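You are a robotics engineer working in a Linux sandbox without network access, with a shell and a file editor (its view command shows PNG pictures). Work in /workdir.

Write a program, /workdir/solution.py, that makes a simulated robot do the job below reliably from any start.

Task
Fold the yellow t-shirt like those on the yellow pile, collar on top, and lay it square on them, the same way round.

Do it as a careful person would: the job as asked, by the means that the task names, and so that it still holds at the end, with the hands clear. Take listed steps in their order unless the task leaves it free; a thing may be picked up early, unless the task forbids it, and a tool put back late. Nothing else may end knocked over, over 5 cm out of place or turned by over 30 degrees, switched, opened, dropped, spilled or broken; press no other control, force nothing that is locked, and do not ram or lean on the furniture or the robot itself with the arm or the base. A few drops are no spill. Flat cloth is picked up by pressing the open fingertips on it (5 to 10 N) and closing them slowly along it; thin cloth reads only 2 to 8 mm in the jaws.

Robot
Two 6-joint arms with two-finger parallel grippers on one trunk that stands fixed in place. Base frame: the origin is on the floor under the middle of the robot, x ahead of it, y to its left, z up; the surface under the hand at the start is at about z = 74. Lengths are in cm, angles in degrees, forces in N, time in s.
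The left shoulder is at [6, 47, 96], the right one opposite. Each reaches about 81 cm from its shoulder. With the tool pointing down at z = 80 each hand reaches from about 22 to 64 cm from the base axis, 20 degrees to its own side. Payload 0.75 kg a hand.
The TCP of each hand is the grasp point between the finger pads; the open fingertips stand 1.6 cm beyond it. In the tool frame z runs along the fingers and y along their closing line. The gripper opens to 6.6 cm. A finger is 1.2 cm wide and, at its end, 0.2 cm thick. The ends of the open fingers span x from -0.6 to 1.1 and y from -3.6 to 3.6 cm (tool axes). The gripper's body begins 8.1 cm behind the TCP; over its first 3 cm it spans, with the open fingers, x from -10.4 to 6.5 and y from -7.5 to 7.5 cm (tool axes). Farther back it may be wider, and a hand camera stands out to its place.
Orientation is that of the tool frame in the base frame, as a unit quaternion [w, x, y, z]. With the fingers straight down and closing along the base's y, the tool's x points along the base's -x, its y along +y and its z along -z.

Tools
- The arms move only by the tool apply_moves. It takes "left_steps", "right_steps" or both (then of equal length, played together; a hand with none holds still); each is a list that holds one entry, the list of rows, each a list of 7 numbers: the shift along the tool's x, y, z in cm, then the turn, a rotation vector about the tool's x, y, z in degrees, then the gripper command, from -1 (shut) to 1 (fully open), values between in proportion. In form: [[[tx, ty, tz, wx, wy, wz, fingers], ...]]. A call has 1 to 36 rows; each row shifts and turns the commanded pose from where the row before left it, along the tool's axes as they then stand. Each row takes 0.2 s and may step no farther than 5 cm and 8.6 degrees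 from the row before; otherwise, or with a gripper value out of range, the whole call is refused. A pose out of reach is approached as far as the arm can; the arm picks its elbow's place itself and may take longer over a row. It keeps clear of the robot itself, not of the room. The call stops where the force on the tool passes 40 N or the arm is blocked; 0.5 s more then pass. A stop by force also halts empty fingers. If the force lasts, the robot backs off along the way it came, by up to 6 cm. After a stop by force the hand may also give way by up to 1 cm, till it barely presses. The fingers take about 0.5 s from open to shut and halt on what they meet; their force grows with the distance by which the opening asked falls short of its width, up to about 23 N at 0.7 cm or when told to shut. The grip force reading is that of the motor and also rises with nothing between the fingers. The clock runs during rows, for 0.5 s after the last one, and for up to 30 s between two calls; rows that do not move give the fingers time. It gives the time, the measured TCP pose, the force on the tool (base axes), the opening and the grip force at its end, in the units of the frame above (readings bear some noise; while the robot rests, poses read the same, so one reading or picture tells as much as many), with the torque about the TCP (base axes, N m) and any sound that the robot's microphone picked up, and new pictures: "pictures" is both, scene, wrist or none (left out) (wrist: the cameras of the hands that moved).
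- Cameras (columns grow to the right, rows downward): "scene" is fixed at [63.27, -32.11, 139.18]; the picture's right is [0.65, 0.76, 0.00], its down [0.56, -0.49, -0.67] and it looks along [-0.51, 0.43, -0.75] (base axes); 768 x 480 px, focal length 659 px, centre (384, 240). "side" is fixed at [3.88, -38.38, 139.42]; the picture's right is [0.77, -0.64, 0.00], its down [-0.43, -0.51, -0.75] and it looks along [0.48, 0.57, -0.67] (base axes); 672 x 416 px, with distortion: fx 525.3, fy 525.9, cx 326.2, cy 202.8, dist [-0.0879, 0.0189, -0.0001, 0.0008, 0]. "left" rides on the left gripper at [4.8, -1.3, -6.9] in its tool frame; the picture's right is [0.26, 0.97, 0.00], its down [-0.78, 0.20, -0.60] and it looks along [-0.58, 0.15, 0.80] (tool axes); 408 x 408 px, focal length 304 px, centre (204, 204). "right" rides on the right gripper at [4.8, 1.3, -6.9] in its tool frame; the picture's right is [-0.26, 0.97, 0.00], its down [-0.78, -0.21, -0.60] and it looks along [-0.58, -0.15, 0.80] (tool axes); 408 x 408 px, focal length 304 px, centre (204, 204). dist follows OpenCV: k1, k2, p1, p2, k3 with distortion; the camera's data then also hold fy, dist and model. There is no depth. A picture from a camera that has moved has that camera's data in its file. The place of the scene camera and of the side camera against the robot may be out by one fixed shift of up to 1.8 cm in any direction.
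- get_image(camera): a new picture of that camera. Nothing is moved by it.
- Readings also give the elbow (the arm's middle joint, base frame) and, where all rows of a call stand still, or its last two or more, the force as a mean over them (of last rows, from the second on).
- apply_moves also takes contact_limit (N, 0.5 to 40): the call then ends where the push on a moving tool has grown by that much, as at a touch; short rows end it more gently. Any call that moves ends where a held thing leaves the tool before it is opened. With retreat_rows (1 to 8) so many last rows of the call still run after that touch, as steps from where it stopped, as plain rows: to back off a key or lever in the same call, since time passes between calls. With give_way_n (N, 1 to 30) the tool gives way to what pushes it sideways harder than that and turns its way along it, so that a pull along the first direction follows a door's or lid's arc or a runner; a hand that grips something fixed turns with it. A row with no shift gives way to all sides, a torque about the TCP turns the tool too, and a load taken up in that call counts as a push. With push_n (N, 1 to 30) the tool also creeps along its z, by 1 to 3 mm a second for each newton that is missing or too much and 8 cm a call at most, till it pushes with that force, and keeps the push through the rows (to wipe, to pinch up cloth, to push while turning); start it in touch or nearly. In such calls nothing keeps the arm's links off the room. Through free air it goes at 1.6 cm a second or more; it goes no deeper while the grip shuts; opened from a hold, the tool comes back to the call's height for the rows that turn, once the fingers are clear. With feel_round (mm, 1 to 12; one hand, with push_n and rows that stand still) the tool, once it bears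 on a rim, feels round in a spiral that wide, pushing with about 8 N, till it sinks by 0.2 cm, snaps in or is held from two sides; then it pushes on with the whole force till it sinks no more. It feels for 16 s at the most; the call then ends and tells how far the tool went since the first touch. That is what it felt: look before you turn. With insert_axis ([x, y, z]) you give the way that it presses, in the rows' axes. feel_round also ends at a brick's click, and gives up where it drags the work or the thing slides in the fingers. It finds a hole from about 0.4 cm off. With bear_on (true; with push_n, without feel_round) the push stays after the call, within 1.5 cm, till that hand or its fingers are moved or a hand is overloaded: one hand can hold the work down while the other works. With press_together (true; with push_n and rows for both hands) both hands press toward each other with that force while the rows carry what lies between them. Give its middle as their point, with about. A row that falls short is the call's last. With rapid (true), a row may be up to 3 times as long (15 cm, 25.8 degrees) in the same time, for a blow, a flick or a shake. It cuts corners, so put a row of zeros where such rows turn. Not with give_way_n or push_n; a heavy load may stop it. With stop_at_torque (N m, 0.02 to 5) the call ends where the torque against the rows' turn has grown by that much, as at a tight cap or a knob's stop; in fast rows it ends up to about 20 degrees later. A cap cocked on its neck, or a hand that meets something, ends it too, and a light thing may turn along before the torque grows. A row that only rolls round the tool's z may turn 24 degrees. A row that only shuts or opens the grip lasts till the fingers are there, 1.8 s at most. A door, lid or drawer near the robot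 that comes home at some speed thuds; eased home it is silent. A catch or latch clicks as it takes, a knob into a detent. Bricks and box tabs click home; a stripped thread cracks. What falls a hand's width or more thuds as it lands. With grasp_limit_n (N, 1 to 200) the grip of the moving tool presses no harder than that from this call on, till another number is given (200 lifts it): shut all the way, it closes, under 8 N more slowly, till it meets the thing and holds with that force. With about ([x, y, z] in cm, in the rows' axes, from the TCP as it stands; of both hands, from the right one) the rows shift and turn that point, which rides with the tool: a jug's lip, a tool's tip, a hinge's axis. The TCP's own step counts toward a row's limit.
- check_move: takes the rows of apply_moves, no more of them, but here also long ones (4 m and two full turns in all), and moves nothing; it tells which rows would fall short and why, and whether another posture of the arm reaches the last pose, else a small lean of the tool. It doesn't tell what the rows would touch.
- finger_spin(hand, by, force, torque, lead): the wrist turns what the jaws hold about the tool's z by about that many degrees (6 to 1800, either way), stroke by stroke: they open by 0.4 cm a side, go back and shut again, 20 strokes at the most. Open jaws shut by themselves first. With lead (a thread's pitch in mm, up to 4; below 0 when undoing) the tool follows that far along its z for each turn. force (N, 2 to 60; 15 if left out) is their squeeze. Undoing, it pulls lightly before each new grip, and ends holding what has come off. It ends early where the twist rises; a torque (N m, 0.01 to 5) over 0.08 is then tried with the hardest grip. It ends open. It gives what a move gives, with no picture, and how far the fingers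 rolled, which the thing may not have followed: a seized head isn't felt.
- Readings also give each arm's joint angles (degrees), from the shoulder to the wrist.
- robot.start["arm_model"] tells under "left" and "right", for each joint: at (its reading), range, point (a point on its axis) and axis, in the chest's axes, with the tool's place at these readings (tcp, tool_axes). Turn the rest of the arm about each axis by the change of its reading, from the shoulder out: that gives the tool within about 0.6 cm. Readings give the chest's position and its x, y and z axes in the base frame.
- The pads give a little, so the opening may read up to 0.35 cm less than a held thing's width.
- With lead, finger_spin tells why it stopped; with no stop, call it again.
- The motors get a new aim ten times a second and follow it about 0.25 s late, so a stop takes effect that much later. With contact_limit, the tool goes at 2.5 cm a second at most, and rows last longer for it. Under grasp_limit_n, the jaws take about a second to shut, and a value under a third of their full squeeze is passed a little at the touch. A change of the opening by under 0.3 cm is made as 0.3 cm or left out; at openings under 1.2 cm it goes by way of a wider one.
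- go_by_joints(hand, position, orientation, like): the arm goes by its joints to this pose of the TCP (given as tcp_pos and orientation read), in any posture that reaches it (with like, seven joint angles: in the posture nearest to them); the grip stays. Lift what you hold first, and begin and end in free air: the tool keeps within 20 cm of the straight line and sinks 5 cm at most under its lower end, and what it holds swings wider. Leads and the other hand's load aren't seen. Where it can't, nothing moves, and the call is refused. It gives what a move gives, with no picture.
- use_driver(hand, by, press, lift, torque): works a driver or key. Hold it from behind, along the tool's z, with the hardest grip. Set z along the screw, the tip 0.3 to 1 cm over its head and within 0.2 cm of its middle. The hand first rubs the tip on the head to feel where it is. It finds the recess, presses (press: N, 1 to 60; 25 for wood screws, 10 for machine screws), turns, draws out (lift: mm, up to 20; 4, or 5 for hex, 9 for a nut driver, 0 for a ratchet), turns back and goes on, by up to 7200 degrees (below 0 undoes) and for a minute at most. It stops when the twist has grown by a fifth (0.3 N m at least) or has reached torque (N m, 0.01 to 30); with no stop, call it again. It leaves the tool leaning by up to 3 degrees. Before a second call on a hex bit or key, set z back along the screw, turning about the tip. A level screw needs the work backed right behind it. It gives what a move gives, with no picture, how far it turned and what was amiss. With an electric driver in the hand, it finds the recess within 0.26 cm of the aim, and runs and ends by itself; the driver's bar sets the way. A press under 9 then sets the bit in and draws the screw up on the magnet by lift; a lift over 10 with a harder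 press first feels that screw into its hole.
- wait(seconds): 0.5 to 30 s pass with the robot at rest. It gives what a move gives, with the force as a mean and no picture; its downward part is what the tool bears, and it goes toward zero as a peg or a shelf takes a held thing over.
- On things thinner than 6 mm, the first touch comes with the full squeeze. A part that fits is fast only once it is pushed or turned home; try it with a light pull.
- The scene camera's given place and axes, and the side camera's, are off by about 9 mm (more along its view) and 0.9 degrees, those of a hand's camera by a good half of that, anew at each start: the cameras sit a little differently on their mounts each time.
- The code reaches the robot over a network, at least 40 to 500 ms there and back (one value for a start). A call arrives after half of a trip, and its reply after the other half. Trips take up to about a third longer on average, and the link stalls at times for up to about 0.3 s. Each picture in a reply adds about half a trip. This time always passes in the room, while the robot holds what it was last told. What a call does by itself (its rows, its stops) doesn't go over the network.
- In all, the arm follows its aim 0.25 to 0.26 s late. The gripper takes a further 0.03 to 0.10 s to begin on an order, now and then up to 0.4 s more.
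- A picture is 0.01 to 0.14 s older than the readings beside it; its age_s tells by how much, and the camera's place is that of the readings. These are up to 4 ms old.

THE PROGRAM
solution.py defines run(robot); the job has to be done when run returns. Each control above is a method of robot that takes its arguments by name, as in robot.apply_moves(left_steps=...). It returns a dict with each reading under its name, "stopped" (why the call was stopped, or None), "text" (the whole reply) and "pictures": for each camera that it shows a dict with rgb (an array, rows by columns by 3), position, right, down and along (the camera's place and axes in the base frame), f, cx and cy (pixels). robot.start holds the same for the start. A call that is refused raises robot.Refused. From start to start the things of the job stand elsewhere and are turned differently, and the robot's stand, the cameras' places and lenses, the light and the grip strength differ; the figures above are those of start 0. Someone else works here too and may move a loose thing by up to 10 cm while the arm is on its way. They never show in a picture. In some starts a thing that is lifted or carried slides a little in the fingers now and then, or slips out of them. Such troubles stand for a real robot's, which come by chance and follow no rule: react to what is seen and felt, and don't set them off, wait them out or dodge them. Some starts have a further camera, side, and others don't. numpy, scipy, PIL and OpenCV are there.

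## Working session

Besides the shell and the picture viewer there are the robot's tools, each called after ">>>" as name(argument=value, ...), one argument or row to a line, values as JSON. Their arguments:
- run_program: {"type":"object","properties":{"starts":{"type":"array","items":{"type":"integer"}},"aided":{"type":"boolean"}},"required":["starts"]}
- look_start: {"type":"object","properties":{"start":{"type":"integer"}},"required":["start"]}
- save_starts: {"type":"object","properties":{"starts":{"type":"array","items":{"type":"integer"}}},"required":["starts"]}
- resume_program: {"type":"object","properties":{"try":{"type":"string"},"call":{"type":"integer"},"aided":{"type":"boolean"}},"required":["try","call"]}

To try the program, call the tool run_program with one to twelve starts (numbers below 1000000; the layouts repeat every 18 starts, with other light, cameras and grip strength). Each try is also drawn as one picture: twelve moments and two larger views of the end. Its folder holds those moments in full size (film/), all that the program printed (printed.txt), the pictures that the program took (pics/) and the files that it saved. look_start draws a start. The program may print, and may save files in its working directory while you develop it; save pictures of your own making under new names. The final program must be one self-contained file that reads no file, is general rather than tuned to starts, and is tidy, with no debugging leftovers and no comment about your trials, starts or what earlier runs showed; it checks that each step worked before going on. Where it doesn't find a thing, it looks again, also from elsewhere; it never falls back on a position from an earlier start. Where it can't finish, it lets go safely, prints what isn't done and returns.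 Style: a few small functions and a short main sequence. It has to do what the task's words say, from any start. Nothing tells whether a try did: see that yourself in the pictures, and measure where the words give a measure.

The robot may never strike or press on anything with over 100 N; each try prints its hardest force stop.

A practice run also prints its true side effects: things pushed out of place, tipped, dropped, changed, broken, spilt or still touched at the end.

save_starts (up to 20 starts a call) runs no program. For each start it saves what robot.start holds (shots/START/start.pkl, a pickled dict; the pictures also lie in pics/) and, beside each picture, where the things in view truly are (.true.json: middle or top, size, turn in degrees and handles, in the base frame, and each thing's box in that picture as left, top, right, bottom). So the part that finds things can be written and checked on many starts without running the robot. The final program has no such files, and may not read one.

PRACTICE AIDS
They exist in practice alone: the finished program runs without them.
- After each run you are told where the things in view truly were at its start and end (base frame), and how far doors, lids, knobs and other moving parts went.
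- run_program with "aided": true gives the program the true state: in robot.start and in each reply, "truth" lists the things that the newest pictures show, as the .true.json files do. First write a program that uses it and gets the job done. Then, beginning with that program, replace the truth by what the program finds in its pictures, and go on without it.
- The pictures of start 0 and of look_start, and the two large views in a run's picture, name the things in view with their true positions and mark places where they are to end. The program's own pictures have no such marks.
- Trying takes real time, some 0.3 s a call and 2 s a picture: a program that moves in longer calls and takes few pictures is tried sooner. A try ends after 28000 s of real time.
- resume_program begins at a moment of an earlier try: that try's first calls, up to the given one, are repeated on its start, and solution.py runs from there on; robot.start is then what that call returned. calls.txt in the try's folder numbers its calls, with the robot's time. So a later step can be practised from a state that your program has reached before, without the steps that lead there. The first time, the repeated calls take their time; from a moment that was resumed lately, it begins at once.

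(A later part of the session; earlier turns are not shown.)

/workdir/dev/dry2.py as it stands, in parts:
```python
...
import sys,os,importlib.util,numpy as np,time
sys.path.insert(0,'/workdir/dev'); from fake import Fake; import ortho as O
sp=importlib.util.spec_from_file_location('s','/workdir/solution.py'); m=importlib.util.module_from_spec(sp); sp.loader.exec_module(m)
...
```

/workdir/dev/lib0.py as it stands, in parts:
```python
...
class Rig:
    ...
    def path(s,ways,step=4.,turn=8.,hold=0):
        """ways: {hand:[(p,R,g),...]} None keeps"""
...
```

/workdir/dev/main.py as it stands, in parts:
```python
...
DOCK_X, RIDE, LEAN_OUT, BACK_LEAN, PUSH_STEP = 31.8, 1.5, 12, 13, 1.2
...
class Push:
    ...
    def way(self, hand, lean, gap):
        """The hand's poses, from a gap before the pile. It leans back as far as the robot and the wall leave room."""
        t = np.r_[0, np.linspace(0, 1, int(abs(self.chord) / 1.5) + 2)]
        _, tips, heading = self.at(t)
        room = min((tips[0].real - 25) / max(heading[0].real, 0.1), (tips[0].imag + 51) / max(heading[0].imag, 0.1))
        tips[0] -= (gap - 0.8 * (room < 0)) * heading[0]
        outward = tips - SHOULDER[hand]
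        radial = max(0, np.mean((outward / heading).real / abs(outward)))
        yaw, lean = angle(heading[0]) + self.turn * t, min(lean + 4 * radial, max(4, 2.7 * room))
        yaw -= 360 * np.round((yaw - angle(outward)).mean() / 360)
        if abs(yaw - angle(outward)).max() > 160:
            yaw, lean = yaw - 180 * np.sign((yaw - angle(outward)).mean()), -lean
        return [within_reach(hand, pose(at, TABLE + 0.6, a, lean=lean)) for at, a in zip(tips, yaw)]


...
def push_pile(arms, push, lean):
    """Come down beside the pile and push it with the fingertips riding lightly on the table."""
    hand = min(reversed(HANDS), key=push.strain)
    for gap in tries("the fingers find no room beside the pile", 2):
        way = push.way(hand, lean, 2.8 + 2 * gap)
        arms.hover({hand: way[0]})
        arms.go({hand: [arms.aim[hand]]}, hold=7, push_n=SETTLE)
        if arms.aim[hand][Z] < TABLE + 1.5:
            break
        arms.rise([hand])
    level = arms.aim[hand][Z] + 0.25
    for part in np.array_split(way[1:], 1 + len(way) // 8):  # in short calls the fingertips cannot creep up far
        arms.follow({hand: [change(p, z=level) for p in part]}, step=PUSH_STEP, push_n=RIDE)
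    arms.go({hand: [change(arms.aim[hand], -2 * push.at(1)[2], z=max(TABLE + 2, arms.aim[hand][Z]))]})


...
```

```bash
cd /workdir && cat dev/dbg.py && cat dev/mk.sh && cat dev/var.py && cat dev/score.py
```

```text
# ================= DEBUG LAYER
import sys, pickle, traceback
np.set_printoptions(precision=1, suppress=True, linewidth=200)
KEYS={(63.3, -32.1, 139.2): 0, (65.6, -29.2, 135.3): 1, (60.6, -45.7, 122.9): 2, (59.2, 38.2, 129.1): 3, (1.4, -37.3, 138.0): 4, (1.8, 29.3, 142.8): 5, (70.2, 1.2, 140.8): 6, (3.6, 32.7, 144.5): 7, (65.9, 41.5, 122.8): 8, (-10.4, 39.6, 125.4): 9, (3.0, -36.6, 133.7): 10, (66.1, 36.2, 124.5): 11, (65.2, 22.4, 140.3): 12, (27.5, 48.4, 132.5): 13, (-4.5, 45.8, 125.4): 14, (66.5, -8.4, 142.6): 15, (55.2, 42.6, 131.5): 16, (68.5, 11.3, 139.8): 17, (7.2, -40.0, 140.8): 18, (1.4, 34.6, 140.4): 19, (-2.0, 33.8, 134.9): 20, (-12.8, -45.1, 123.6): 21, (71.1, 4.4, 144.5): 22, (34.7, 52.7, 132.5): 23, (6.4, 35.1, 143.0): 24, (-6.3, 36.5, 130.1): 25, (66.8, 16.1, 140.6): 26, (64.0, -15.5, 143.1): 27, (61.7, -20.4, 140.5): 28, (62.0, -32.9, 143.4): 29, (38.0, -46.5, 129.4): 30, (-2.4, 50.6, 121.9): 31, (65.7, 30.2, 134.2): 32, (-10.6, 43.7, 123.8): 33, (2.5, -30.4, 141.9): 34, (-1.4, -30.6, 140.5): 35}
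PILES={0:(37.2,-45.5,-57),1:(42.4,-41.2,-121),2:(34.1,-44,-75),3:(44.6,-45.1,-113),4:(57.6,-51.8,-117),5:(38.7,-43.3,-117),6:(50.4,-37.5,-76),7:(46,-45,-71),8:(39.8,-42.4,-120),9:(44.9,-42.2,-114),10:(37.8,-45.2,-109),11:(58.3,-47.7,-89),12:(41.6,-41.2,-82),13:(35.8,-37.7,-58),14:(37.1,-38.7,-88),15:(51.7,-41.6,-113),16:(39,-47.8,-103),17:(36.3,-45,-118)}
def log(*a):
    with open('log.txt','a') as f: print(*a,file=f)
def joints(h,p):
    M=rotation(p).as_matrix(); w=p[:3]-21.6*M[:,2]-[6,47*SIDE[h],96]; d=np.linalg.norm(w); L1,L2=30.58,30.0
    az=np.arctan2(w[1],w[0]); e=np.array([np.cos(az),np.sin(az),0]); s=np.array([-e[1],e[0],0])
    el=np.arcsin(w[2]/d)+np.arccos(np.clip((L1*L1+d*d-L2*L2)/(2*L1*d),-1,1))
    f=w-L1*(np.cos(el)*e+[0,0,np.sin(el)]); f/=np.linalg.norm(f)
    a,b,c=Rot.from_matrix(np.stack([np.cross(s,f),s,f],1).T@M).as_euler('ZYZ',degrees=True)
    return np.array([-SIDE[h]*np.degrees(az),78.7-np.degrees(el),d,-SIDE[h]*a,b,-SIDE[h]*c,w[0]+6])
class D: n=0; sheet=[]; truth=[]; views=None; calls=0
def caller():
    return '/'.join([f.name for f in traceback.extract_stack() if f.name not in('run','send','go','_send','caller','_run','<module>','follow','views_','main','<lambda>','search','_push','_hover','_pile','_cloth','look','_fitted') and 'solution' in f.filename][-3:])
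def _send(s,path,options,old=Arms.send):
    tag=caller(); err=''; D.calls+=1
    for h,ps in path.items():
        J=np.array([joints(h,p) for p in [s.aim[h]]+ps])
        if J[:,2].max()>59.8 or abs(J[:,5]).max()>168 or J[:,4].max()>122 or abs(np.diff(J[:,[3,5]],axis=0)).max()>25 or J[:,1].max()>69 or J[:,6].min()<21.5: log('LIMIT',tag,h,J.min(0),J.max(0))
    want={h:ps[-1] for h,ps in path.items()}
    try: return old(s,path,options)
    except Trouble as e: err=str(e)[:170]; raise
    finally:
        D.truth=s.reply.get('truth') or D.truth
        sh=re.search(r'\w+ hand out of reach.*',s.reply['text']); err+=sh[0][:200] if sh else ''
        for h in path: log(f"{D.calls:3d} {tag} t={s.reply['time_s']:.0f} {h[0]}",want[h],'off',(s.reading(h,want[h])-want[h])[:6],'F',np.array(s.reply[h+'_contact_force']),'w',s.width(h),err and 'ERR '+err)
        if options.get('pictures')=='both': log('SNAP',D.calls,[(t['neck'],t['own_corners']) if 'neck' in t else (t['centre'][:2],t['yaw']) for t in s.reply.get('truth',[]) if 'shirt' in t['name']])
        if tag.endswith('shut_on') and want[h][GRIP]<-.9: log('PINCH',{h[0]:s.width(h) for h in path})
Arms.send=_send
def top(views,z=74.5,x=(14,86),y=(-64,34),k=5):
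    G=np.arange(x[1],x[0],-1/k)[:,None]+1j*np.arange(y[1],y[0],-1/k)[None,:]; out=np.zeros(G.shape+(3,)); W=np.zeros(G.shape)+1e-9
    for v in views:
        p=v.pixel(G,z); c=v.camera()[0]; w=(sample(v.hidden,p)==0)/(abs(G-c[0]-1j*c[1])**2+50**2)**4*1e14
        im=v.picture['rgb'].astype('f'); im=im*190/np.median(im[...,0][v.yellow]) if v.yellow.any() else im
        out+=cv2.remap(im,p.real.astype('f'),p.imag.astype('f'),cv2.INTER_CUBIC)*w[...,None]; W+=w
    im=np.clip(out/W[...,None],0,255).astype(np.uint8)
    for a in range(20,90,10):
        for b in range(-60,40,10): cv2.circle(im,(int((y[1]-b)*k),int((x[1]-a)*k)),1,(0,0,255),-1)
    return im
def views_(s,*a,old=Eyes.views,**k):
    V=old(s,*a,**k); D.views=V; D.n+=1
    cv2.imwrite(f'L{D.n:02d}.png',top(V,74.5 if 'pile' not in caller()[-5:] or 'first_look' in caller() else 78.7)[:,:,::-1])
    t=[(t['centre'],t['yaw']) if 'yaw' in t else ('neck',t['neck'],'own',t['own_corners'],'cor',t['corners'],'top',t['top_z'],t['lies_open']) for t in D.truth if 'shirt' in t['name']]
    log(f'LOOK {D.n} call {D.calls}',caller(),t); return V
Eyes.views=views_
def _match(views,guess,top,sweep=45,old=match_pile):
    F,sc=old(views,guess,top,sweep); log('PILE',f'{sc:.2f} {F.origin:.1f} {angle(F.direction):.1f}'); return F,sc
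match_pile=_match
def _calib(views,old=calibrate):
    r=old(views); log('CALIB',round(r,2),*[v.error for v in views]); return r
calibrate=_calib
def profile(shape,F):
    L=F.local(shape.cells); us=np.arange(3,43,5.5); s=[L.imag[abs(L.real-u)<.5] for u in us]
    log('PROF',f'{F.origin:.1f} {angle(F.direction):.1f} u {L.real.min():.1f} {L.real.max():.1f}','lo',np.array([a.min() if len(a) else 0 for a in s]),'hi',np.array([a.max() if len(a) else 0 for a in s]))
def wrap(name,fn):
    old=globals()[name]; globals()[name]=lambda *a,**k: fn(old,*a,**k)
def _fitted(s,points,outside,keep=lambda local:slice(None),old=Frame.fitted):
    F=old(s,points,outside,keep); log('FIT',caller(),f'{F.origin:.1f} {angle(F.direction):.1f} misfit {F.misfit:.2f} from {s.origin:.1f} {angle(s.direction):.1f}'); return F
Frame.fitted=_fitted
def _cloth(s,grips=(1,),old=Eyes.cloth):
    S=old(s,grips); v=np.ptp(S.cells.imag)>np.ptp(S.cells.real)-8; F=Frame(S.middle,-1j if v else -1); L=F.local(S.cells)
    profile(S,Frame(F.world(L.real.min()+1.5),F.direction)); log('BREADTH',round(S.breadth(F.direction),1)); return S
Eyes.cloth=_cloth
def _strip(s,*a,old=Strip.__init__,**k):
    old(s,*a,**k); log('STRIP',f'{s.frame.origin:.1f} {angle(-s.frame.direction):.1f} L {s.length:.1f} w {s.width:.1f}')
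Strip.__init__=_strip
def _push(old,arms,p,lean):
    log('PUSH',min(reversed(HANDS),key=p.strain)[0],f'{p.start.origin:.1f} {angle(p.start.direction):.0f} > {p.end.origin:.1f} {angle(p.end.direction):.0f} chord {p.chord:.1f} off {p.offset:.1f} cost {p.cost(lambda p:0):.1f}'); old(arms,p,lean)
wrap('push_pile',_push)
_print=print
def print(*a,**k):
    _print(*a,**k)
    if 'file' not in k: log('PRINT',*a)
def _hover(s,spots,*a,old=Arms.hover):
    if 'turn' in caller(): log('TURN',{h[0]:p for h,p in spots.items()})
    old(s,spots,*a)
Arms.hover=_hover
_run=run
def run(robot):
    k=KEYS.get(tuple(robot.start['pictures']['scene']['position'].round(1)),-1)
    v=VARIANTS.get(k,{}); globals().update(v); log('VARIANT',k,v)
    try: _run(robot)
    except Exception: log('CRASH',traceback.format_exc()[-600:])
cd /workdir; cat dev/main.py dev/dbg.py dev/var.py > solution.py
VARIANTS={}
# score.py run starts : packet in the frame of the top pile shirt when laid (L) and at the end (E)
import sys,re,numpy as np
for s in sys.argv[2].split(','):
    L=open(f'/workdir/runs/{sys.argv[1]}_start{s}/log.txt').read().split('\n'); rows=[]; after=False; pin=[]; T=None; first=''
    for l in L:
        if l.startswith('PINCH'): pin.append('/'.join(re.findall(r'[\d.]+',l)))
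        if 'drag_onto' in l: after=True
        if l.startswith('LOOK') and after:
            n=T=None
            for e in eval(l[l.index('['):]):
                if e[0]=='neck': n=e
                elif e[0][2]>76: T=(complex(*e[0][:2]),e[1]+90)
            if n and T:
                f=lambda p:(complex(*p[:2])-T[0])/np.exp(1j*np.radians(T[1]))
                c=sorted((f(p) for p in n[5]),key=np.angle)
                first=first or f'laid {f(n[1]):.1f}'.replace('j',''); rows.append((f'neck {f(n[1]):.1f} cor '+' '.join(f'{q:.1f}' for q in c)+f' hem {f(n[3][0]):.0f} {f(n[3][1]):.0f} top {n[7]} {n[8]} @{T[0].imag:.0f}').replace('j',''))
    print(s,' '.join(pin) if len(sys.argv)>3 else '',first,rows[-1] if rows else '')
```

```bash
cd /workdir && python3 - <<'E'
import sys
sys.path.insert(0,'/workdir/dev'); from ed import *
rep("int(abs(self.chord) / 1.5) + 2)","int(abs(self.chord) / PUSH_STEP) + 2)")
rep("step=PUSH_STEP, push_n=RIDE","step=2, push_n=RIDE")
E
sh dev/mk.sh; python3 dev/dry2.py 0 4 2>&1 | tail -15; cp dev/main.py dev/main_029.py
```

```text
== 0 37.2 -45.5 33  33-30/4(c4)  31-8/3(c4)  30-0/-2(c4)
LIMIT lay_on_pile/drag_onto right [ 59.1  12.1  32.3  17.5  16.8 -56.9  21.2] [ 61.8  16.6  35.5  63.8  21.  -19.9  23.7]
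LIMIT drag_onto/release/release right [ 60.1   3.4  32.3  37.6  16.8 -56.9  21.2] [ 61.8  16.6  34.4  63.8  31.4 -29.6  22. ]  31-18/8(c3)  36-39/15(c3)  38-46/27(c4)  5s
== 4 57.6 -51.8 -27  56-55/-20(c3)  57-52/-12(c8)  56-55/-4(c3)  51-36/45(c10)  41-25/45(c3)  32-7/11(c5)  32+1/1(c3)  35-12/25(c3)  44-32/31(c4)  50-52/-5(c4)  57-53/-17(c5)  8s|
```

>>> run_program(
  starts=[54,55,56,57,59,61,62,63,66,68,69,70],
  aided=true,
)

```text
start 54: the program ran to its end; ended at 353 s after 123 calls; force stops 0; side effects: none; picture: runs/029_start54/film.png
truly, at the start (base frame, cm): yellow t-shirt middle [42.2, -7.2, 74.2], its own corners (two of the hem, then the upper outer ends) [[66.1, -22.8, 74.2], [64.6, 10.4, 74.2], [29.6, 17.4, 74.3], [31.9, -33.0, 74.3]], the middle of its top edge [21.9, -8.2, 74.2], 100% lying open; letter cube middle [26.1, 32.8, 75.6], turned -86.0 degrees; round bead middle [30.5, 35.2, 75.7], turned -74.0 degrees; beadable pen middle [40.8, 40.0, 83.0], turned -90.0 degrees; letter cube middle [26.1, 37.6, 75.6], turned -90.0 degrees; folded yellow t-shirt middle [37.2, -45.5, 77.1], turned -57.0 degrees; end ball middle [30.5, 40.0, 75.7], turned -90.0 degrees; pin board middle [28.3, 40.0, 74.7], turned -90.0 degrees; folded yellow t-shirt middle [37.5, -46.6, 75.0], turned -59.0 degrees; letter cube middle [26.1, 42.4, 75.6], turned -94.0 degrees; round bead middle [30.5, 44.8, 75.7], turned -82.0 degrees; letter cube middle [26.1, 47.2, 75.6], turned -98.0 degrees
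truly, at the end (base frame, cm): yellow t-shirt middle [37.1, -47.1, 79.4], its own corners (two of the hem, then the upper outer ends) [[42.5, -41.4, 79.1], [46.3, -49.3, 79.1], [40.0, -41.6, 80.0], [40.4, -44.5, 79.6]], the middle of its top edge [47.4, -41.1, 78.3], 31% lying open; folded yellow t-shirt middle [37.7, -45.8, 77.1], turned -64.0 degrees; letter cube middle [26.1, 32.8, 75.6], turned -86.0 degrees; round bead middle [30.5, 35.2, 75.7], turned -74.0 degrees; beadable pen middle [40.8, 40.0, 83.0], turned -90.0 degrees; letter cube middle [26.1, 37.6, 75.6], turned -90.0 degrees; folded yellow t-shirt middle [37.6, -46.0, 75.0], turned -66.0 degrees; end ball middle [30.5, 40.0, 75.7], turned -90.0 degrees; letter cube middle [26.1, 42.4, 75.6], turned -94.0 degrees; pin board middle [28.3, 40.0, 74.7], turned -90.0 degrees

start 55: the program ran to its end; ended at 387 s after 143 calls; force stops 1, the hardest at 40 N; side effects: none; picture: runs/029_start55/film.png
truly, at the start (base frame, cm): yellow t-shirt middle [41.7, 2.0, 74.2], its own corners (two of the hem, then the upper outer ends) [[65.7, -13.4, 74.2], [63.9, 19.8, 74.2], [28.9, 26.6, 74.3], [31.5, -23.8, 74.3]], the middle of its top edge [21.4, 0.9, 74.2], 100% lying open; letter cube middle [26.1, 37.8, 75.6], turned -86.0 degrees; beadable pen middle [40.8, 45.0, 83.0], turned -90.0 degrees; round bead middle [30.5, 40.2, 75.7], turned -74.0 degrees; letter cube middle [26.1, 42.6, 75.6], turned -90.0 degrees; end ball middle [30.5, 45.0, 75.7], turned -90.0 degrees; pin board middle [28.3, 45.0, 74.7], turned -90.0 degrees; letter cube middle [26.1, 47.4, 75.6], turned -94.0 degrees; round bead middle [30.5, 49.8, 75.7], turned -82.0 degrees; folded yellow t-shirt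 middle [42.5, -41.2, 77.1], turned -121.0 degrees; letter cube middle [26.1, 52.2, 75.6], turned -98.0 degrees; folded yellow t-shirt middle [41.7, -41.4, 75.0], turned -124.0 degrees
truly, at the end (base frame, cm): yellow t-shirt middle [40.4, -42.0, 79.5], its own corners (two of the hem, then the upper outer ends) [[48.2, -42.0, 79.2], [46.7, -47.1, 79.3], [45.9, -40.6, 79.4], [43.3, -44.4, 80.4]], the middle of its top edge [50.5, -47.7, 78.3], 29% lying open; folded yellow t-shirt middle [42.1, -42.2, 77.1], turned -117.0 degrees; letter cube middle [26.1, 37.8, 75.6], turned -86.0 degrees; round bead middle [30.5, 40.2, 75.7], turned -74.0 degrees; letter cube middle [26.1, 42.6, 75.6], turned -90.0 degrees; folded yellow t-shirt middle [42.1, -41.3, 75.0], turned -119.0 degrees
A move was cut short: stopped in row 7 (left hand): the force on the tool passed its limit at 40 N (the readings are from after the stop); the commanded pose is now the measured one

start 56: the program ran to its end; ended at 319 s after 117 calls; force stops 0; side effects: none; picture: runs/029_start56/film.png
truly, at the start (base frame, cm): yellow t-shirt middle [41.7, 2.0, 74.2], its own corners (two of the hem, then the upper outer ends) [[65.7, -13.5, 74.2], [63.9, 19.8, 74.2], [28.9, 26.6, 74.3], [31.5, -23.8, 74.3]], the middle of its top edge [21.4, 0.9, 74.2], 100% lying open; letter cube middle [26.1, 37.8, 75.6], turned -86.0 degrees; round bead middle [30.5, 40.2, 75.7], turned -74.0 degrees; beadable pen middle [40.8, 45.0, 83.0], turned -90.0 degrees; letter cube middle [26.1, 42.6, 75.6], turned -90.0 degrees; end ball middle [30.5, 45.0, 75.7], turned -90.0 degrees; pin board middle [28.3, 45.0, 74.7], turned -90.0 degrees; folded yellow t-shirt middle [34.1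, -44.0, 77.1], turned -75.0 degrees; letter cube middle [26.1, 47.4, 75.6], turned -94.0 degrees; round bead middle [30.5, 49.8, 75.7], turned -82.0 degrees; folded yellow t-shirt middle [34.3, -44.3, 75.0], turned -77.0 degrees; letter cube middle [26.1, 52.2, 75.6], turned -98.0 degrees
truly, at the end (base frame, cm): yellow t-shirt middle [33.8, -44.1, 79.5], its own corners (two of the hem, then the upper outer ends) [[40.7, -37.9, 79.1], [40.4, -47.7, 79.1], [37.8, -39.6, 79.4], [36.6, -44.5, 80.5]], the middle of its top edge [44.8, -42.2, 78.3], 29% lying open; folded yellow t-shirt middle [34.1, -44.1, 77.1], turned -78.0 degrees; folded yellow t-shirt middle [34.2, -43.0, 75.0], turned -80.0 degrees; letter cube middle [26.1, 37.8, 75.6], turned -86.0 degrees; round bead middle [30.5, 40.2, 75.7], turned -74.0 degrees; beadable pen middle [40.8, 45.0, 83.0], turned -90.0 degrees; letter cube middle [26.1, 42.6, 75.6], turned -90.0 degrees

start 57: the program ran to its end; ended at 398 s after 150 calls; force stops 1, the hardest at 40 N; side effects: none; picture: runs/029_start57/film.png
truly, at the start (base frame, cm): yellow t-shirt middle [41.7, -3.0, 74.2], its own corners (two of the hem, then the upper outer ends) [[65.7, -18.5, 74.2], [63.9, 14.8, 74.2], [28.9, 21.6, 74.3], [31.5, -28.8, 74.3]], the middle of its top edge [21.4, -4.1, 74.2], 100% lying open; folded yellow t-shirt middle [44.6, -45.1, 77.1], turned -113.0 degrees; folded yellow t-shirt middle [44.0, -45.3, 75.0], turned -115.0 degrees; letter cube middle [26.1, 32.8, 75.6], turned -86.0 degrees; round bead middle [30.5, 35.2, 75.7], turned -74.0 degrees; beadable pen middle [40.8, 40.0, 83.0], turned -90.0 degrees; letter cube middle [26.1, 37.6, 75.6], turned -90.0 degrees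; end ball middle [30.5, 40.0, 75.7], turned -90.0 degrees; pin board middle [28.3, 40.0, 74.7], turned -90.0 degrees; letter cube middle [26.1, 42.4, 75.6], turned -94.0 degrees; round bead middle [30.5, 44.8, 75.7], turned -82.0 degrees; letter cube middle [26.1, 47.2, 75.6], turned -98.0 degrees
truly, at the end (base frame, cm): yellow t-shirt middle [41.5, -45.1, 79.6], its own corners (two of the hem, then the upper outer ends) [[48.1, -44.8, 79.2], [46.1, -51.6, 79.4], [47.5, -42.0, 79.6], [43.1, -45.3, 81.0]], the middle of its top edge [53.7, -47.0, 78.3], 28% lying open; letter cube middle [26.1, 32.8, 75.6], turned -86.0 degrees; beadable pen middle [40.8, 40.0, 83.0], turned -90.0 degrees; round bead middle [30.5, 35.2, 75.7], turned -74.0 degrees; letter cube middle [26.1, 37.6, 75.6], turned -90.0 degrees; end ball middle [30.5, 40.0, 75.7], turned -90.0 degrees; folded yellow t-shirt middle [44.5, -45.2, 77.1], turned -108.0 degrees; letter cube middle [26.1, 42.4, 75.6], turned -94.0 degrees; pin board middle [28.3, 40.0, 74.7], turned -90.0 degrees
A move was cut short: stopped in row 3 (left hand): the force on the tool passed its limit at 40 N (the readings are from after the stop); the commanded pose is now the measured one

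start 59: the program ran to its end; ended at 345 s after 131 calls; force stops 0; side effects: none; picture: runs/029_start59/film.png
truly, at the start (base frame, cm): yellow t-shirt middle [41.7, 2.0, 74.2], its own corners (two of the hem, then the upper outer ends) [[65.7, -13.4, 74.2], [63.9, 19.8, 74.2], [28.9, 26.6, 74.3], [31.5, -23.8, 74.3]], the middle of its top edge [21.4, 0.9, 74.2], 100% lying open; letter cube middle [26.1, 37.8, 75.6], turned -86.0 degrees; beadable pen middle [40.8, 45.0, 83.0], turned -90.0 degrees; round bead middle [30.5, 40.2, 75.7], turned -74.0 degrees; letter cube middle [26.1, 42.6, 75.6], turned -90.0 degrees; end ball middle [30.5, 45.0, 75.7], turned -90.0 degrees; pin board middle [28.3, 45.0, 74.7], turned -90.0 degrees; letter cube middle [26.1, 47.4, 75.6], turned -94.0 degrees; round bead middle [30.5, 49.8, 75.7], turned -82.0 degrees; folded yellow t-shirt middle [38.7, -43.3, 77.1], turned -117.0 degrees; letter cube middle [26.1, 52.2, 75.6], turned -98.0 degrees; folded yellow t-shirt middle [38.1, -43.5, 75.0], turned -120.0 degrees
truly, at the end (base frame, cm): yellow t-shirt middle [36.1, -44.0, 79.3], its own corners (two of the hem, then the upper outer ends) [[44.6, -46.6, 79.2], [41.1, -53.2, 78.9], [42.3, -40.3, 79.6], [39.3, -44.7, 80.3]], the middle of its top edge [46.2, -49.8, 78.3], 28% lying open; folded yellow t-shirt middle [38.6, -43.0, 77.1], turned -124.0 degrees; letter cube middle [26.1, 37.8, 75.6], turned -86.0 degrees; round bead middle [30.5, 40.2, 75.7], turned -74.0 degrees; folded yellow t-shirt middle [38.2, -42.5, 75.0], turned -125.0 degrees; beadable pen middle [40.8, 45.0, 83.0], turned -90.0 degrees; letter cube middle [26.1, 42.6, 75.6], turned -90.0 degrees

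start 61: the program ran to its end; ended at 354 s after 129 calls; force stops 0; side effects: none; picture: runs/029_start61/film.png
truly, at the start (base frame, cm): yellow t-shirt middle [41.7, 2.0, 74.2], its own corners (two of the hem, then the upper outer ends) [[65.7, -13.5, 74.2], [63.9, 19.8, 74.2], [28.9, 26.6, 74.3], [31.5, -23.8, 74.3]], the middle of its top edge [21.4, 0.9, 74.2], 100% lying open; pin board middle [28.3, 45.0, 74.7], turned -90.0 degrees; folded yellow t-shirt middle [46.0, -45.0, 77.1], turned -71.0 degrees
truly, at the end (base frame, cm): yellow t-shirt middle [46.4, -44.9, 79.4], its own corners (two of the hem, then the upper outer ends) [[51.3, -33.4, 76.2], [52.7, -45.4, 79.9], [50.3, -41.7, 80.3], [48.6, -41.7, 80.0]], the middle of its top edge [57.0, -42.3, 78.3], 29% lying open; letter cube middle [26.1, 37.8, 75.6], turned -86.0 degrees; folded yellow t-shirt middle [46.3, -45.8, 77.1], turned -77.0 degrees; round bead middle [30.5, 40.2, 75.7], turned -74.0 degrees; letter cube middle [26.1, 42.6, 75.6], turned -90.0 degrees

start 62: the program ran to its end; ended at 383 s after 156 calls; force stops 1, the hardest at 40 N; side effects: none; picture: runs/029_start62/film.png
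truly, at the start (base frame, cm): yellow t-shirt middle [41.7, 2.0, 74.2], its own corners (two of the hem, then the upper outer ends) [[65.7, -13.5, 74.2], [63.9, 19.8, 74.2], [28.9, 26.6, 74.3], [31.5, -23.8, 74.3]], the middle of its top edge [21.4, 0.9, 74.2], 100% lying open; folded yellow t-shirt middle [39.8, -42.4, 77.1], turned -120.0 degrees; folded yellow t-shirt middle [39.1, -42.6, 75.0], turned -122.0 degrees; letter cube middle [26.1, 37.8, 75.6], turned -86.0 degrees; round bead middle [30.5, 40.2, 75.7], turned -74.0 degrees; beadable pen middle [40.8, 45.0, 83.0], turned -90.0 degrees; letter cube middle [26.1, 42.6, 75.6], turned -90.0 degrees; end ball middle [30.5, 45.0, 75.7], turned -90.0 degrees; pin board middle [28.3, 45.0, 74.7], turned -90.0 degrees
truly, at the end (base frame, cm): yellow t-shirt middle [37.2, -43.5, 79.3], its own corners (two of the hem, then the upper outer ends) [[47.2, -47.5, 78.8], [40.8, -54.9, 78.3], [41.4, -43.5, 79.8], [38.5, -50.2, 78.7]], the middle of its top edge [48.5, -44.7, 79.4], 28% lying open; folded yellow t-shirt middle [39.4, -42.5, 77.1], turned -116.0 degrees; letter cube middle [26.1, 37.8, 75.6], turned -86.0 degrees; round bead middle [30.5, 40.2, 75.7], turned -74.0 degrees; folded yellow t-shirt middle [39.1, -41.5, 75.0], turned -119.0 degrees; beadable pen middle [40.8, 45.0, 83.0], turned -90.0 degrees; letter cube middle [26.1, 42.6, 75.6], turned -90.0 degrees
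A move was cut short: stopped in row 3 (left hand): the force on the tool passed its limit at 40 N (the readings are from after the stop); the commanded pose is now the measured one

start 63: the program ran to its end; ended at 357 s after 141 calls; force stops 0; side effects: none; picture: runs/029_start63/film.png
truly, at the start (base frame, cm): yellow t-shirt middle [41.7, 2.0, 74.2], its own corners (two of the hem, then the upper outer ends) [[65.7, -13.5, 74.2], [63.9, 19.8, 74.2], [28.9, 26.6, 74.3], [31.5, -23.8, 74.3]], the middle of its top edge [21.4, 0.9, 74.2], 100% lying open; pin board middle [28.3, 45.0, 74.7], turned -90.0 degrees; folded yellow t-shirt middle [44.9, -42.2, 77.1], turned -114.0 degrees; folded yellow t-shirt middle [44.3, -42.4, 75.0], turned -117.0 degrees; leaflet middle [74.2, 41.5, 87.3], turned -90.0 degrees
truly, at the end (base frame, cm): yellow t-shirt middle [43.3, -42.5, 79.4], its own corners (two of the hem, then the upper outer ends) [[54.2, -42.4, 78.9], [49.3, -50.9, 79.2], [48.9, -40.9, 79.5], [44.4, -45.4, 79.9]], the middle of its top edge [53.9, -45.0, 78.7], 28% lying open; folded yellow t-shirt middle [43.9, -41.8, 77.1], turned -106.0 degrees; folded yellow t-shirt middle [43.3, -42.9, 75.0], turned -105.0 degrees

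start 66: the program ran to its end; ended at 350 s after 127 calls; force stops 1, the hardest at 40 N; side effects: none; picture: runs/029_start66/film.png
truly, at the start (base frame, cm): yellow t-shirt middle [41.7, 2.0, 74.2], its own corners (two of the hem, then the upper outer ends) [[65.7, -13.5, 74.2], [63.9, 19.8, 74.2], [28.9, 26.6, 74.3], [31.5, -23.8, 74.3]], the middle of its top edge [21.4, 0.9, 74.2], 100% lying open; folded yellow t-shirt middle [41.6, -41.2, 77.1], turned -82.0 degrees; letter cube middle [26.1, 37.8, 75.6], turned -86.0 degrees; round bead middle [30.5, 40.2, 75.7], turned -74.0 degrees; beadable pen middle [40.8, 45.0, 83.0], turned -90.0 degrees; folded yellow t-shirt middle [41.8, -41.4, 75.0], turned -84.0 degrees; letter cube middle [26.1, 42.6, 75.6], turned -90.0 degrees; end ball middle [30.5, 45.0, 75.7], turned -90.0 degrees; pin board middle [28.3, 45.0, 74.7], turned -90.0 degrees; letter cube middle [26.1, 47.4, 75.6], turned -94.0 degrees; round bead middle [30.5, 49.8, 75.7], turned -82.0 degrees; letter cube middle [26.1, 52.2, 75.6], turned -98.0 degrees
truly, at the end (base frame, cm): yellow t-shirt middle [40.9, -43.0, 79.6], its own corners (two of the hem, then the upper outer ends) [[49.5, -39.7, 79.1], [46.2, -43.7, 79.3], [44.8, -36.7, 79.4], [44.3, -41.4, 80.1]], the middle of its top edge [52.5, -41.1, 78.3], 26% lying open; letter cube middle [26.1, 37.8, 75.6], turned -86.0 degrees; round bead middle [30.5, 40.2, 75.7], turned -74.0 degrees; folded yellow t-shirt middle [43.1, -40.8, 77.1], turned -85.0 degrees; beadable pen middle [40.8, 45.0, 83.0], turned -90.0 degrees; letter cube middle [26.1, 42.6, 75.6], turned -90.0 degrees
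A move was cut short: stopped in row 3 (left hand): the force on the tool passed its limit at 40 N (the readings are from after the stop); the commanded pose is now the measured one

start 68: the program ran to its end; ended at 330 s after 131 calls; force stops 2, the hardest at 40 N; side effects: none; picture: runs/029_start68/film.png
truly, at the start (base frame, cm): yellow t-shirt middle [41.7, 2.0, 74.2], its own corners (two of the hem, then the upper outer ends) [[65.7, -13.4, 74.2], [63.9, 19.8, 74.2], [28.9, 26.6, 74.3], [31.5, -23.8, 74.3]], the middle of its top edge [21.4, 0.9, 74.2], 100% lying open; beadable pen middle [40.8, 45.0, 83.0], turned -90.0 degrees; round bead middle [30.5, 40.2, 75.7], turned -74.0 degrees; letter cube middle [26.1, 37.8, 75.6], turned -86.0 degrees; end ball middle [30.5, 45.0, 75.7], turned -90.0 degrees; folded yellow t-shirt middle [37.1, -38.7, 77.1], turned -88.0 degrees; letter cube middle [26.1, 42.6, 75.6], turned -90.0 degrees; pin board middle [28.3, 45.0, 74.7], turned -90.0 degrees; folded yellow t-shirt middle [37.0, -39.5, 75.0], turned -91.0 degrees; round bead middle [30.5, 49.8, 75.7], turned -82.0 degrees; letter cube middle [26.1, 47.4, 75.6], turned -94.0 degrees; leaflet middle [74.2, 41.5, 87.3], turned -90.0 degrees; letter cube middle [26.1, 52.2, 75.6], turned -98.0 degrees
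truly, at the end (base frame, cm): yellow t-shirt middle [36.1, -38.4, 79.3], its own corners (two of the hem, then the upper outer ends) [[43.2, -31.6, 79.0], [43.1, -42.4, 79.0], [41.1, -33.0, 80.3], [39.2, -34.3, 79.7]], the middle of its top edge [48.5, -39.6, 78.3], 30% lying open; folded yellow t-shirt middle [38.0, -39.5, 77.1], turned -92.0 degrees; letter cube middle [26.1, 37.8, 75.6], turned -86.0 degrees; round bead middle [30.5, 40.2, 75.7], turned -74.0 degrees; folded yellow t-shirt middle [38.0, -38.4, 75.0], turned -92.0 degrees; beadable pen middle [40.8, 45.0, 83.0], turned -90.0 degrees; letter cube middle [26.1, 42.6, 75.6], turned -90.0 degrees
A move was cut short: stopped in row 7 (left hand): the force on the tool passed its limit at 40 N (the readings are from after the stop); the commanded pose is now the measured one
A move was cut short: stopped in row 7 (left hand): the force on the tool passed its limit at 40 N (the readings are from after the stop); the commanded pose is now the measured one

start 69: the program ran to its end; ended at 318 s after 120 calls; force stops 0; side effects: none; picture: runs/029_start69/film.png
truly, at the start (base frame, cm): yellow t-shirt middle [41.7, 2.0, 74.2], its own corners (two of the hem, then the upper outer ends) [[65.7, -13.5, 74.2], [63.9, 19.8, 74.2], [28.9, 26.6, 74.3], [31.5, -23.8, 74.3]], the middle of its top edge [21.4, 0.9, 74.2], 100% lying open; letter cube middle [26.1, 37.8, 75.6], turned -86.0 degrees; round bead middle [30.5, 40.2, 75.7], turned -74.0 degrees; beadable pen middle [40.8, 45.0, 83.0], turned -90.0 degrees; folded yellow t-shirt middle [51.7, -41.7, 77.1], turned -113.0 degrees; folded yellow t-shirt middle [51.1, -41.9, 75.0], turned -115.0 degrees; letter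 cube middle [26.1, 42.6, 75.6], turned -90.0 degrees; end ball middle [30.5, 45.0, 75.7], turned -90.0 degrees; pin board middle [28.3, 45.0, 74.7], turned -90.0 degrees; letter cube middle [26.1, 47.4, 75.6], turned -94.0 degrees; round bead middle [30.5, 49.8, 75.7], turned -82.0 degrees; letter cube middle [26.1, 52.2, 75.6], turned -98.0 degrees
truly, at the end (base frame, cm): yellow t-shirt middle [50.3, -42.5, 79.4], its own corners (two of the hem, then the upper outer ends) [[54.3, -39.0, 79.1], [53.2, -51.4, 79.9], [55.7, -42.5, 79.9], [55.8, -48.4, 78.8]], the middle of its top edge [60.0, -46.8, 78.3], 28% lying open; letter cube middle [26.1, 37.8, 75.6], turned -86.0 degrees; round bead middle [30.5, 40.2, 75.7], turned -74.0 degrees; beadable pen middle [40.8, 45.0, 83.0], turned -90.0 degrees; letter cube middle [26.1, 42.6, 75.6], turned -90.0 degrees

start 70: the program ran to its end; ended at 334 s after 132 calls; force stops 1, the hardest at 40 N; side effects: none; picture: runs/029_start70/film.png
truly, at the start (base frame, cm): yellow t-shirt middle [41.7, -3.0, 74.2], its own corners (two of the hem, then the upper outer ends) [[65.7, -18.5, 74.2], [63.9, 14.8, 74.2], [28.9, 21.6, 74.3], [31.5, -28.8, 74.3]], the middle of its top edge [21.4, -4.1, 74.2], 100% lying open; letter cube middle [26.1, 32.8, 75.6], turned -86.0 degrees; round bead middle [30.5, 35.2, 75.7], turned -74.0 degrees; beadable pen middle [40.8, 40.0, 83.0], turned -90.0 degrees; letter cube middle [26.1, 37.6, 75.6], turned -90.0 degrees; end ball middle [30.5, 40.0, 75.7], turned -90.0 degrees; pin board middle [28.3, 40.0, 74.7], turned -90.0 degrees; letter cube middle [26.1, 42.4, 75.6], turned -94.0 degrees; round bead middle [30.5, 44.8, 75.7], turned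 -82.0 degrees; folded yellow t-shirt middle [39.0, -47.8, 77.1], turned -103.0 degrees; letter cube middle [26.1, 47.2, 75.6], turned -98.0 degrees; folded yellow t-shirt middle [38.6, -48.8, 75.0], turned -106.0 degrees
truly, at the end (base frame, cm): yellow t-shirt middle [37.7, -47.9, 79.5], its own corners (two of the hem, then the upper outer ends) [[44.3, -41.0, 80.2], [44.6, -52.9, 79.1], [42.7, -46.3, 80.9], [42.6, -43.1, 81.5]], the middle of its top edge [48.7, -51.8, 78.3], 29% lying open; folded yellow t-shirt middle [39.1, -48.9, 77.1], turned -109.0 degrees; letter cube middle [26.1, 32.8, 75.6], turned -86.0 degrees; beadable pen middle [40.8, 40.0, 83.0], turned -90.0 degrees; round bead middle [30.5, 35.2, 75.7], turned -74.0 degrees; letter cube middle [26.1, 37.6, 75.6], turned -90.0 degrees; folded yellow t-shirt middle [39.0, -48.0, 75.0], turned -108.0 degrees; end ball middle [30.5, 40.0, 75.7], turned -90.0 degrees; letter cube middle [26.1, 42.4, 75.6], turned -94.0 degrees; pin board middle [28.3, 40.0, 74.7], turned -90.0 degrees
A move was cut short: stopped in row 8 (left hand): the force on the tool passed its limit at 40 N (the readings are from after the stop); the commanded pose is now the measured one
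```

```bash
cd /workdir; S=54,55,56,57,59,61,62,63,66,68,69,70; python3 dev/score.py 029 $S 1; grep -H "ERR\|CRASH" runs/029_*/log.txt | cut -c1-260; python3 dev/pick.py 029 $S end 1900
```

```text
54 0.31/0.35 0.33/0.2 0.33 0.48/0.31 0.29/0.62 laid 10.9+0.2 neck 10.8-0.0 cor -12.0-10.0 10.6-9.7 8.8+9.7 -10.8+8.2 hem 6+2 6-7 top 82.5 0.31 @-46
55 0.34/0.6 0.6/0.62 0.67/0.29 0.82/0.29 laid 10.1-1.0 neck 10.0-1.1 cor -10.7-9.7 9.5-9.9 8.9+8.8 -12.1+7.2 hem 5+3 6-2 top 81.9 0.29 @-42
56 0.3/0.34 0.29/0.35 0.61/0.38 0.29/0.19 0.61 laid 10.7+0.0 neck 10.9-0.4 cor -9.9-8.8 10.0-9.3 9.4+9.3 -9.5+9.1 hem 8+5 5-5 top 81.9 0.29 @-44
57 0.32/0.38 0.36/0.4 0.16/0.72 0.48 0.22/0.0 0.66/0.7 laid 9.3+1.4 neck 9.3+1.1 cor -13.8-8.5 9.6-7.6 9.0+8.1 -11.8+7.5 hem 3+1 3-6 top 82.0 0.28 @-45
59 0.51/0.36 0.3/0.33 0.33/0.51 0.15/0.66 0.63 laid 9.9-0.9 neck 10.1-1.4 cor -11.0-11.2 10.3-9.9 8.6+7.4 -11.8+5.2 hem 7+0 8-7 top 81.6 0.28 @-43
61 0.31/0.33 0.29/0.35 0.29/0.39 0.69/0.72 0.18/0.47 0.22 0.2 0.59 0.34 laid 11.1+1.2 neck 11.2+1.0 cor -8.3-9.7 11.1-8.2 7.6+12.2 -10.1+7.1 hem 8+11 6-1 top 82.2 0.29 @-46
62 0.29/0.31 0.31/0.34 0.6/0.6 0.31/0.31 0.19/0.36 0.46 laid 9.1+2.3 neck 9.1+2.0 cor -12.1-9.9 6.2-11.6 9.6+7.3 -10.5+6.3 hem 9-1 7-11 top 82.0 0.28 @-42
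63 0.3/0.35 0.35/0.57 0.4/0.5 0.25/0.05 0.47 laid 10.4-0.1 neck 10.5-0.3 cor -10.9-8.7 8.5-11.1 9.7+8.6 -8.7+8.4 hem 10+2 8-7 top 82.2 0.28 @-42
66 0.32/0.35 0.32/0.32 0.23/0.2 0.49/0.64 0.2/0.26 0.49 laid 9.4-1.2 neck 9.3-1.1 cor -12.0-10.2 9.8-9.5 9.1+5.7 -12.2+5.8 hem 6+1 3-3 top 82.0 0.26 @-41
68 0.32/0.33 0.32/0.57 0.4/0.61 0.68/0.58 0.61/0.66 laid 10.3+0.9 neck 10.5+0.3 cor -11.8-9.1 9.7-8.6 8.0+11.0 -12.2+8.1 hem 5+8 5-3 top 81.8 0.3 @-40
69 0.3/0.34 0.61/0.32 0.43/0.3 0.34/0.62 laid 10.1-1.1 neck 10.2-1.3 cor -10.3-10.1 8.8-11.3 8.9+9.3 -10.7+6.2 hem 2+3 6-8 top 82.0 0.29 @-38
70 0.31/0.57 0.32/0.22 0.34 0.43/0.43 0.32/0.64 laid 10.0+0.9 neck 10.0+0.4 cor -11.4-9.4 10.0-8.5 7.6+10.9 -11.9+7.9 hem 2+9 7-2 top 82.3 0.29 @-49
runs/029_start55/log.txt:114 put_pile_back/slide/push_pile t=312 l [ 26.2   2.9  74.6 -76.1  -1.2  17.3   1. ] off [ 1.4  5.2 -0.2 -0.8 -1.5 -1.3] F [ 0.  -0.6  5.9] w 6.58 ERR stopped in row 7 (left hand): the force on the tool passed its limit at 40 N (the r
runs/029_start57/log.txt:121 put_pile_back/slide/push_pile t=325 l [ 26.6   1.5  74.9 -68.5  -2.   18.9   1. ] off [-0.  10.9 -0.2 -7.8 -0.1 -1.4] F [ 1.2 -1.6  3.3] w 6.6 ERR stopped in row 3 (left hand): the force on the tool passed its limit at 40 N (the re
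runs/029_start59/log.txt:107 slide/push_pile/hover t=283 l [ 26.    9.7  75.2 -77.    0.1  18.1   1. ] off [-0.4  0.6  0.2 -0.5 -0.4 -1.5] F [ 1.1 -0.2  1.7] w 6.57 ERR left hand out of reach, approached as far as the arm can: row 3 (row 3: the arm would meet 
runs/029_start61/log.txt: 81 take/pinch/shut_on t=227 l [ 58.2   5.9  74.9 -65.5  -2.1  43.6  -1. ] off [ 0.3 -0.3 -0.1 -0.3  0.8  1. ] F [-0.7  1.   4.3] w 0.69 ERR stopped in row 6 (right hand): the held thing left the tool; the commanded pose is now the mea
runs/029_start61/log.txt: 81 take/pinch/shut_on t=227 r [58.7 -5.4 74.  74.8 -4.3 41.1 -1. ] off [ 0.6  0.2  0.  -0.2 -1.   1.1] F [3.6 2.3 1.9] w 0.72 ERR stopped in row 6 (right hand): the held thing left the tool; the commanded pose is now the measured one
runs/029_start61/log.txt: 97 take/pinch/shut_on t=264 l [ 58.3   4.4  74.9 -67.1  -4.   48.3  -1. ] off [ 0.4 -0.   0.   1.1 -0.3  0.7] F [-1.1  0.5  3.5] w 0.59 ERR stopped in row 8 (left hand): the held thing left the tool; the commanded pose is now the meas
runs/029_start62/log.txt: 47 take/pinch/shut_on t=127 l [ 47.4   7.2  74.3 -92.4  -0.   25.6  -1. ] off [ 0.2 -0.1 -0.  -0.1  0.2  0.5] F [ 0.7 -1.5  4.7] w 0.6 ERR stopped in row 8 (right hand): the held thing left the tool; the commanded pose is now the meas
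runs/029_start62/log.txt: 47 take/pinch/shut_on t=127 r [46.9 -5.6 74.9 86.3  2.6 26.9 -1. ] off [ 0.2  0.2  0.  -0.8  0.3  0.4] F [-1.3 -0.5  5.3] w 0.6 ERR stopped in row 8 (right hand): the held thing left the tool; the commanded pose is now the measured on
runs/029_start62/log.txt:126 put_pile_back/slide/push_pile t=310 l [ 26.4   4.9  74.3 -78.4   0.7  15.7   1. ] off [-0.1  8.  -0.2 -5.2 -1.8 -1.6] F [ 0.1 -1.   1.5] w 6.58 ERR stopped in row 3 (left hand): the force on the tool passed its limit at 40 N (the r
runs/029_start63/log.txt:117 put_pile_back/slide/push_pile t=305 l [ 28.  -10.7  74.2 -58.2   4.6  16.4   1. ] off [ -1.3  10.   -0.2 -19.6  -1.5  -1.7] F [-1.6  5.2  2. ] w 6.6 ERR left hand out of reach, approached as far as the arm can: row 2 (row 2: the ar
runs/029_start63/log.txt:118 put_pile_back/slide/push_pile t=306 l [ 28.  -10.7  74.2 -58.2   4.6  16.4   1. ] off [ -1.5   9.5  -0.1 -18.9  -1.3  -1.8] F [-0.6  4.1  1.8] w 6.6 ERR left hand out of reach, approached as far as the arm can: row 1 (row 1: the ar
runs/029_start63/log.txt:119 put_pile_back/slide/push_pile t=307 l [ 28.  -10.7  74.2 -58.2   4.6  16.4   1. ] off [ -1.6   9.4  -0.1 -18.7  -1.3  -1.8] F [-1.1  3.4  1.9] w 6.58 ERR left hand out of reach, approached as far as the arm can: row 1 (row 1: the a
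runs/029_start63/log.txt:120 put_pile_back/slide/push_pile t=308 l [ 28.  -10.7  74.2 -58.2   4.6  16.4   1. ] off [ -1.6   9.2  -0.2 -18.3  -1.   -1.6] F [-1.7  4.7  1.9] w 6.58 ERR left hand out of reach, approached as far as the arm can: row 1 (row 1: the a
runs/029_start66/log.txt:106 put_pile_back/slide/push_pile t=295 l [ 29.2   0.2  75.  -76.3  -1.1  20.    1. ] off [-0.5 10.3 -0.2 -1.2 -0.3 -2.5] F [ 0.5 -2.4  1.4] w 6.58 ERR stopped in row 3 (left hand): the force on the tool passed its limit at 40 N (the r
runs/029_start68/log.txt: 39 make_room/shove/slide t=108 l [ 61.    7.4  74.3 -67.   -2.1  45.8   1. ] off [ -2.9  -1.8   1.   -0.8  -1.6 -10.2] F [ 2.3 -1.2  3.2] w 6.6 ERR stopped in row 7 (left hand): the force on the tool passed its limit at 40 N (the read
runs/029_start68/log.txt: 39 make_room/shove/slide t=108 r [61.  -7.4 74.3 68.1  1.1 43.8  1. ] off [ -2.8   1.    0.4  -0.6   0.7 -10.4] F [ 1.4 -0.5  3.7] w 6.58 ERR stopped in row 7 (left hand): the force on the tool passed its limit at 40 N (the readings a
runs/029_start68/log.txt:109 put_pile_back/slide/push_pile t=281 l [ 30.6   5.7  74.9 -81.1  -1.4  18.3   1. ] off [ 0.8  4.5 -0.1  0.8 -0.7 -1. ] F [ 1.6 -1.7  3.4] w 6.58 ERR stopped in row 7 (left hand): the force on the tool passed its limit at 40 N (the r
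runs/029_start70/log.txt:103 put_pile_back/slide/push_pile t=262 l [ 28.2   1.7  75.  -70.7  -3.9  18.5   1. ] off [ 0.4  4.  -0.2 -1.  -0.2 -0.9] F [ 0.4 -2.4  4.3] w 6.57 ERR stopped in row 8 (left hand): the force on the tool passed its limit at 40 N (the r
```

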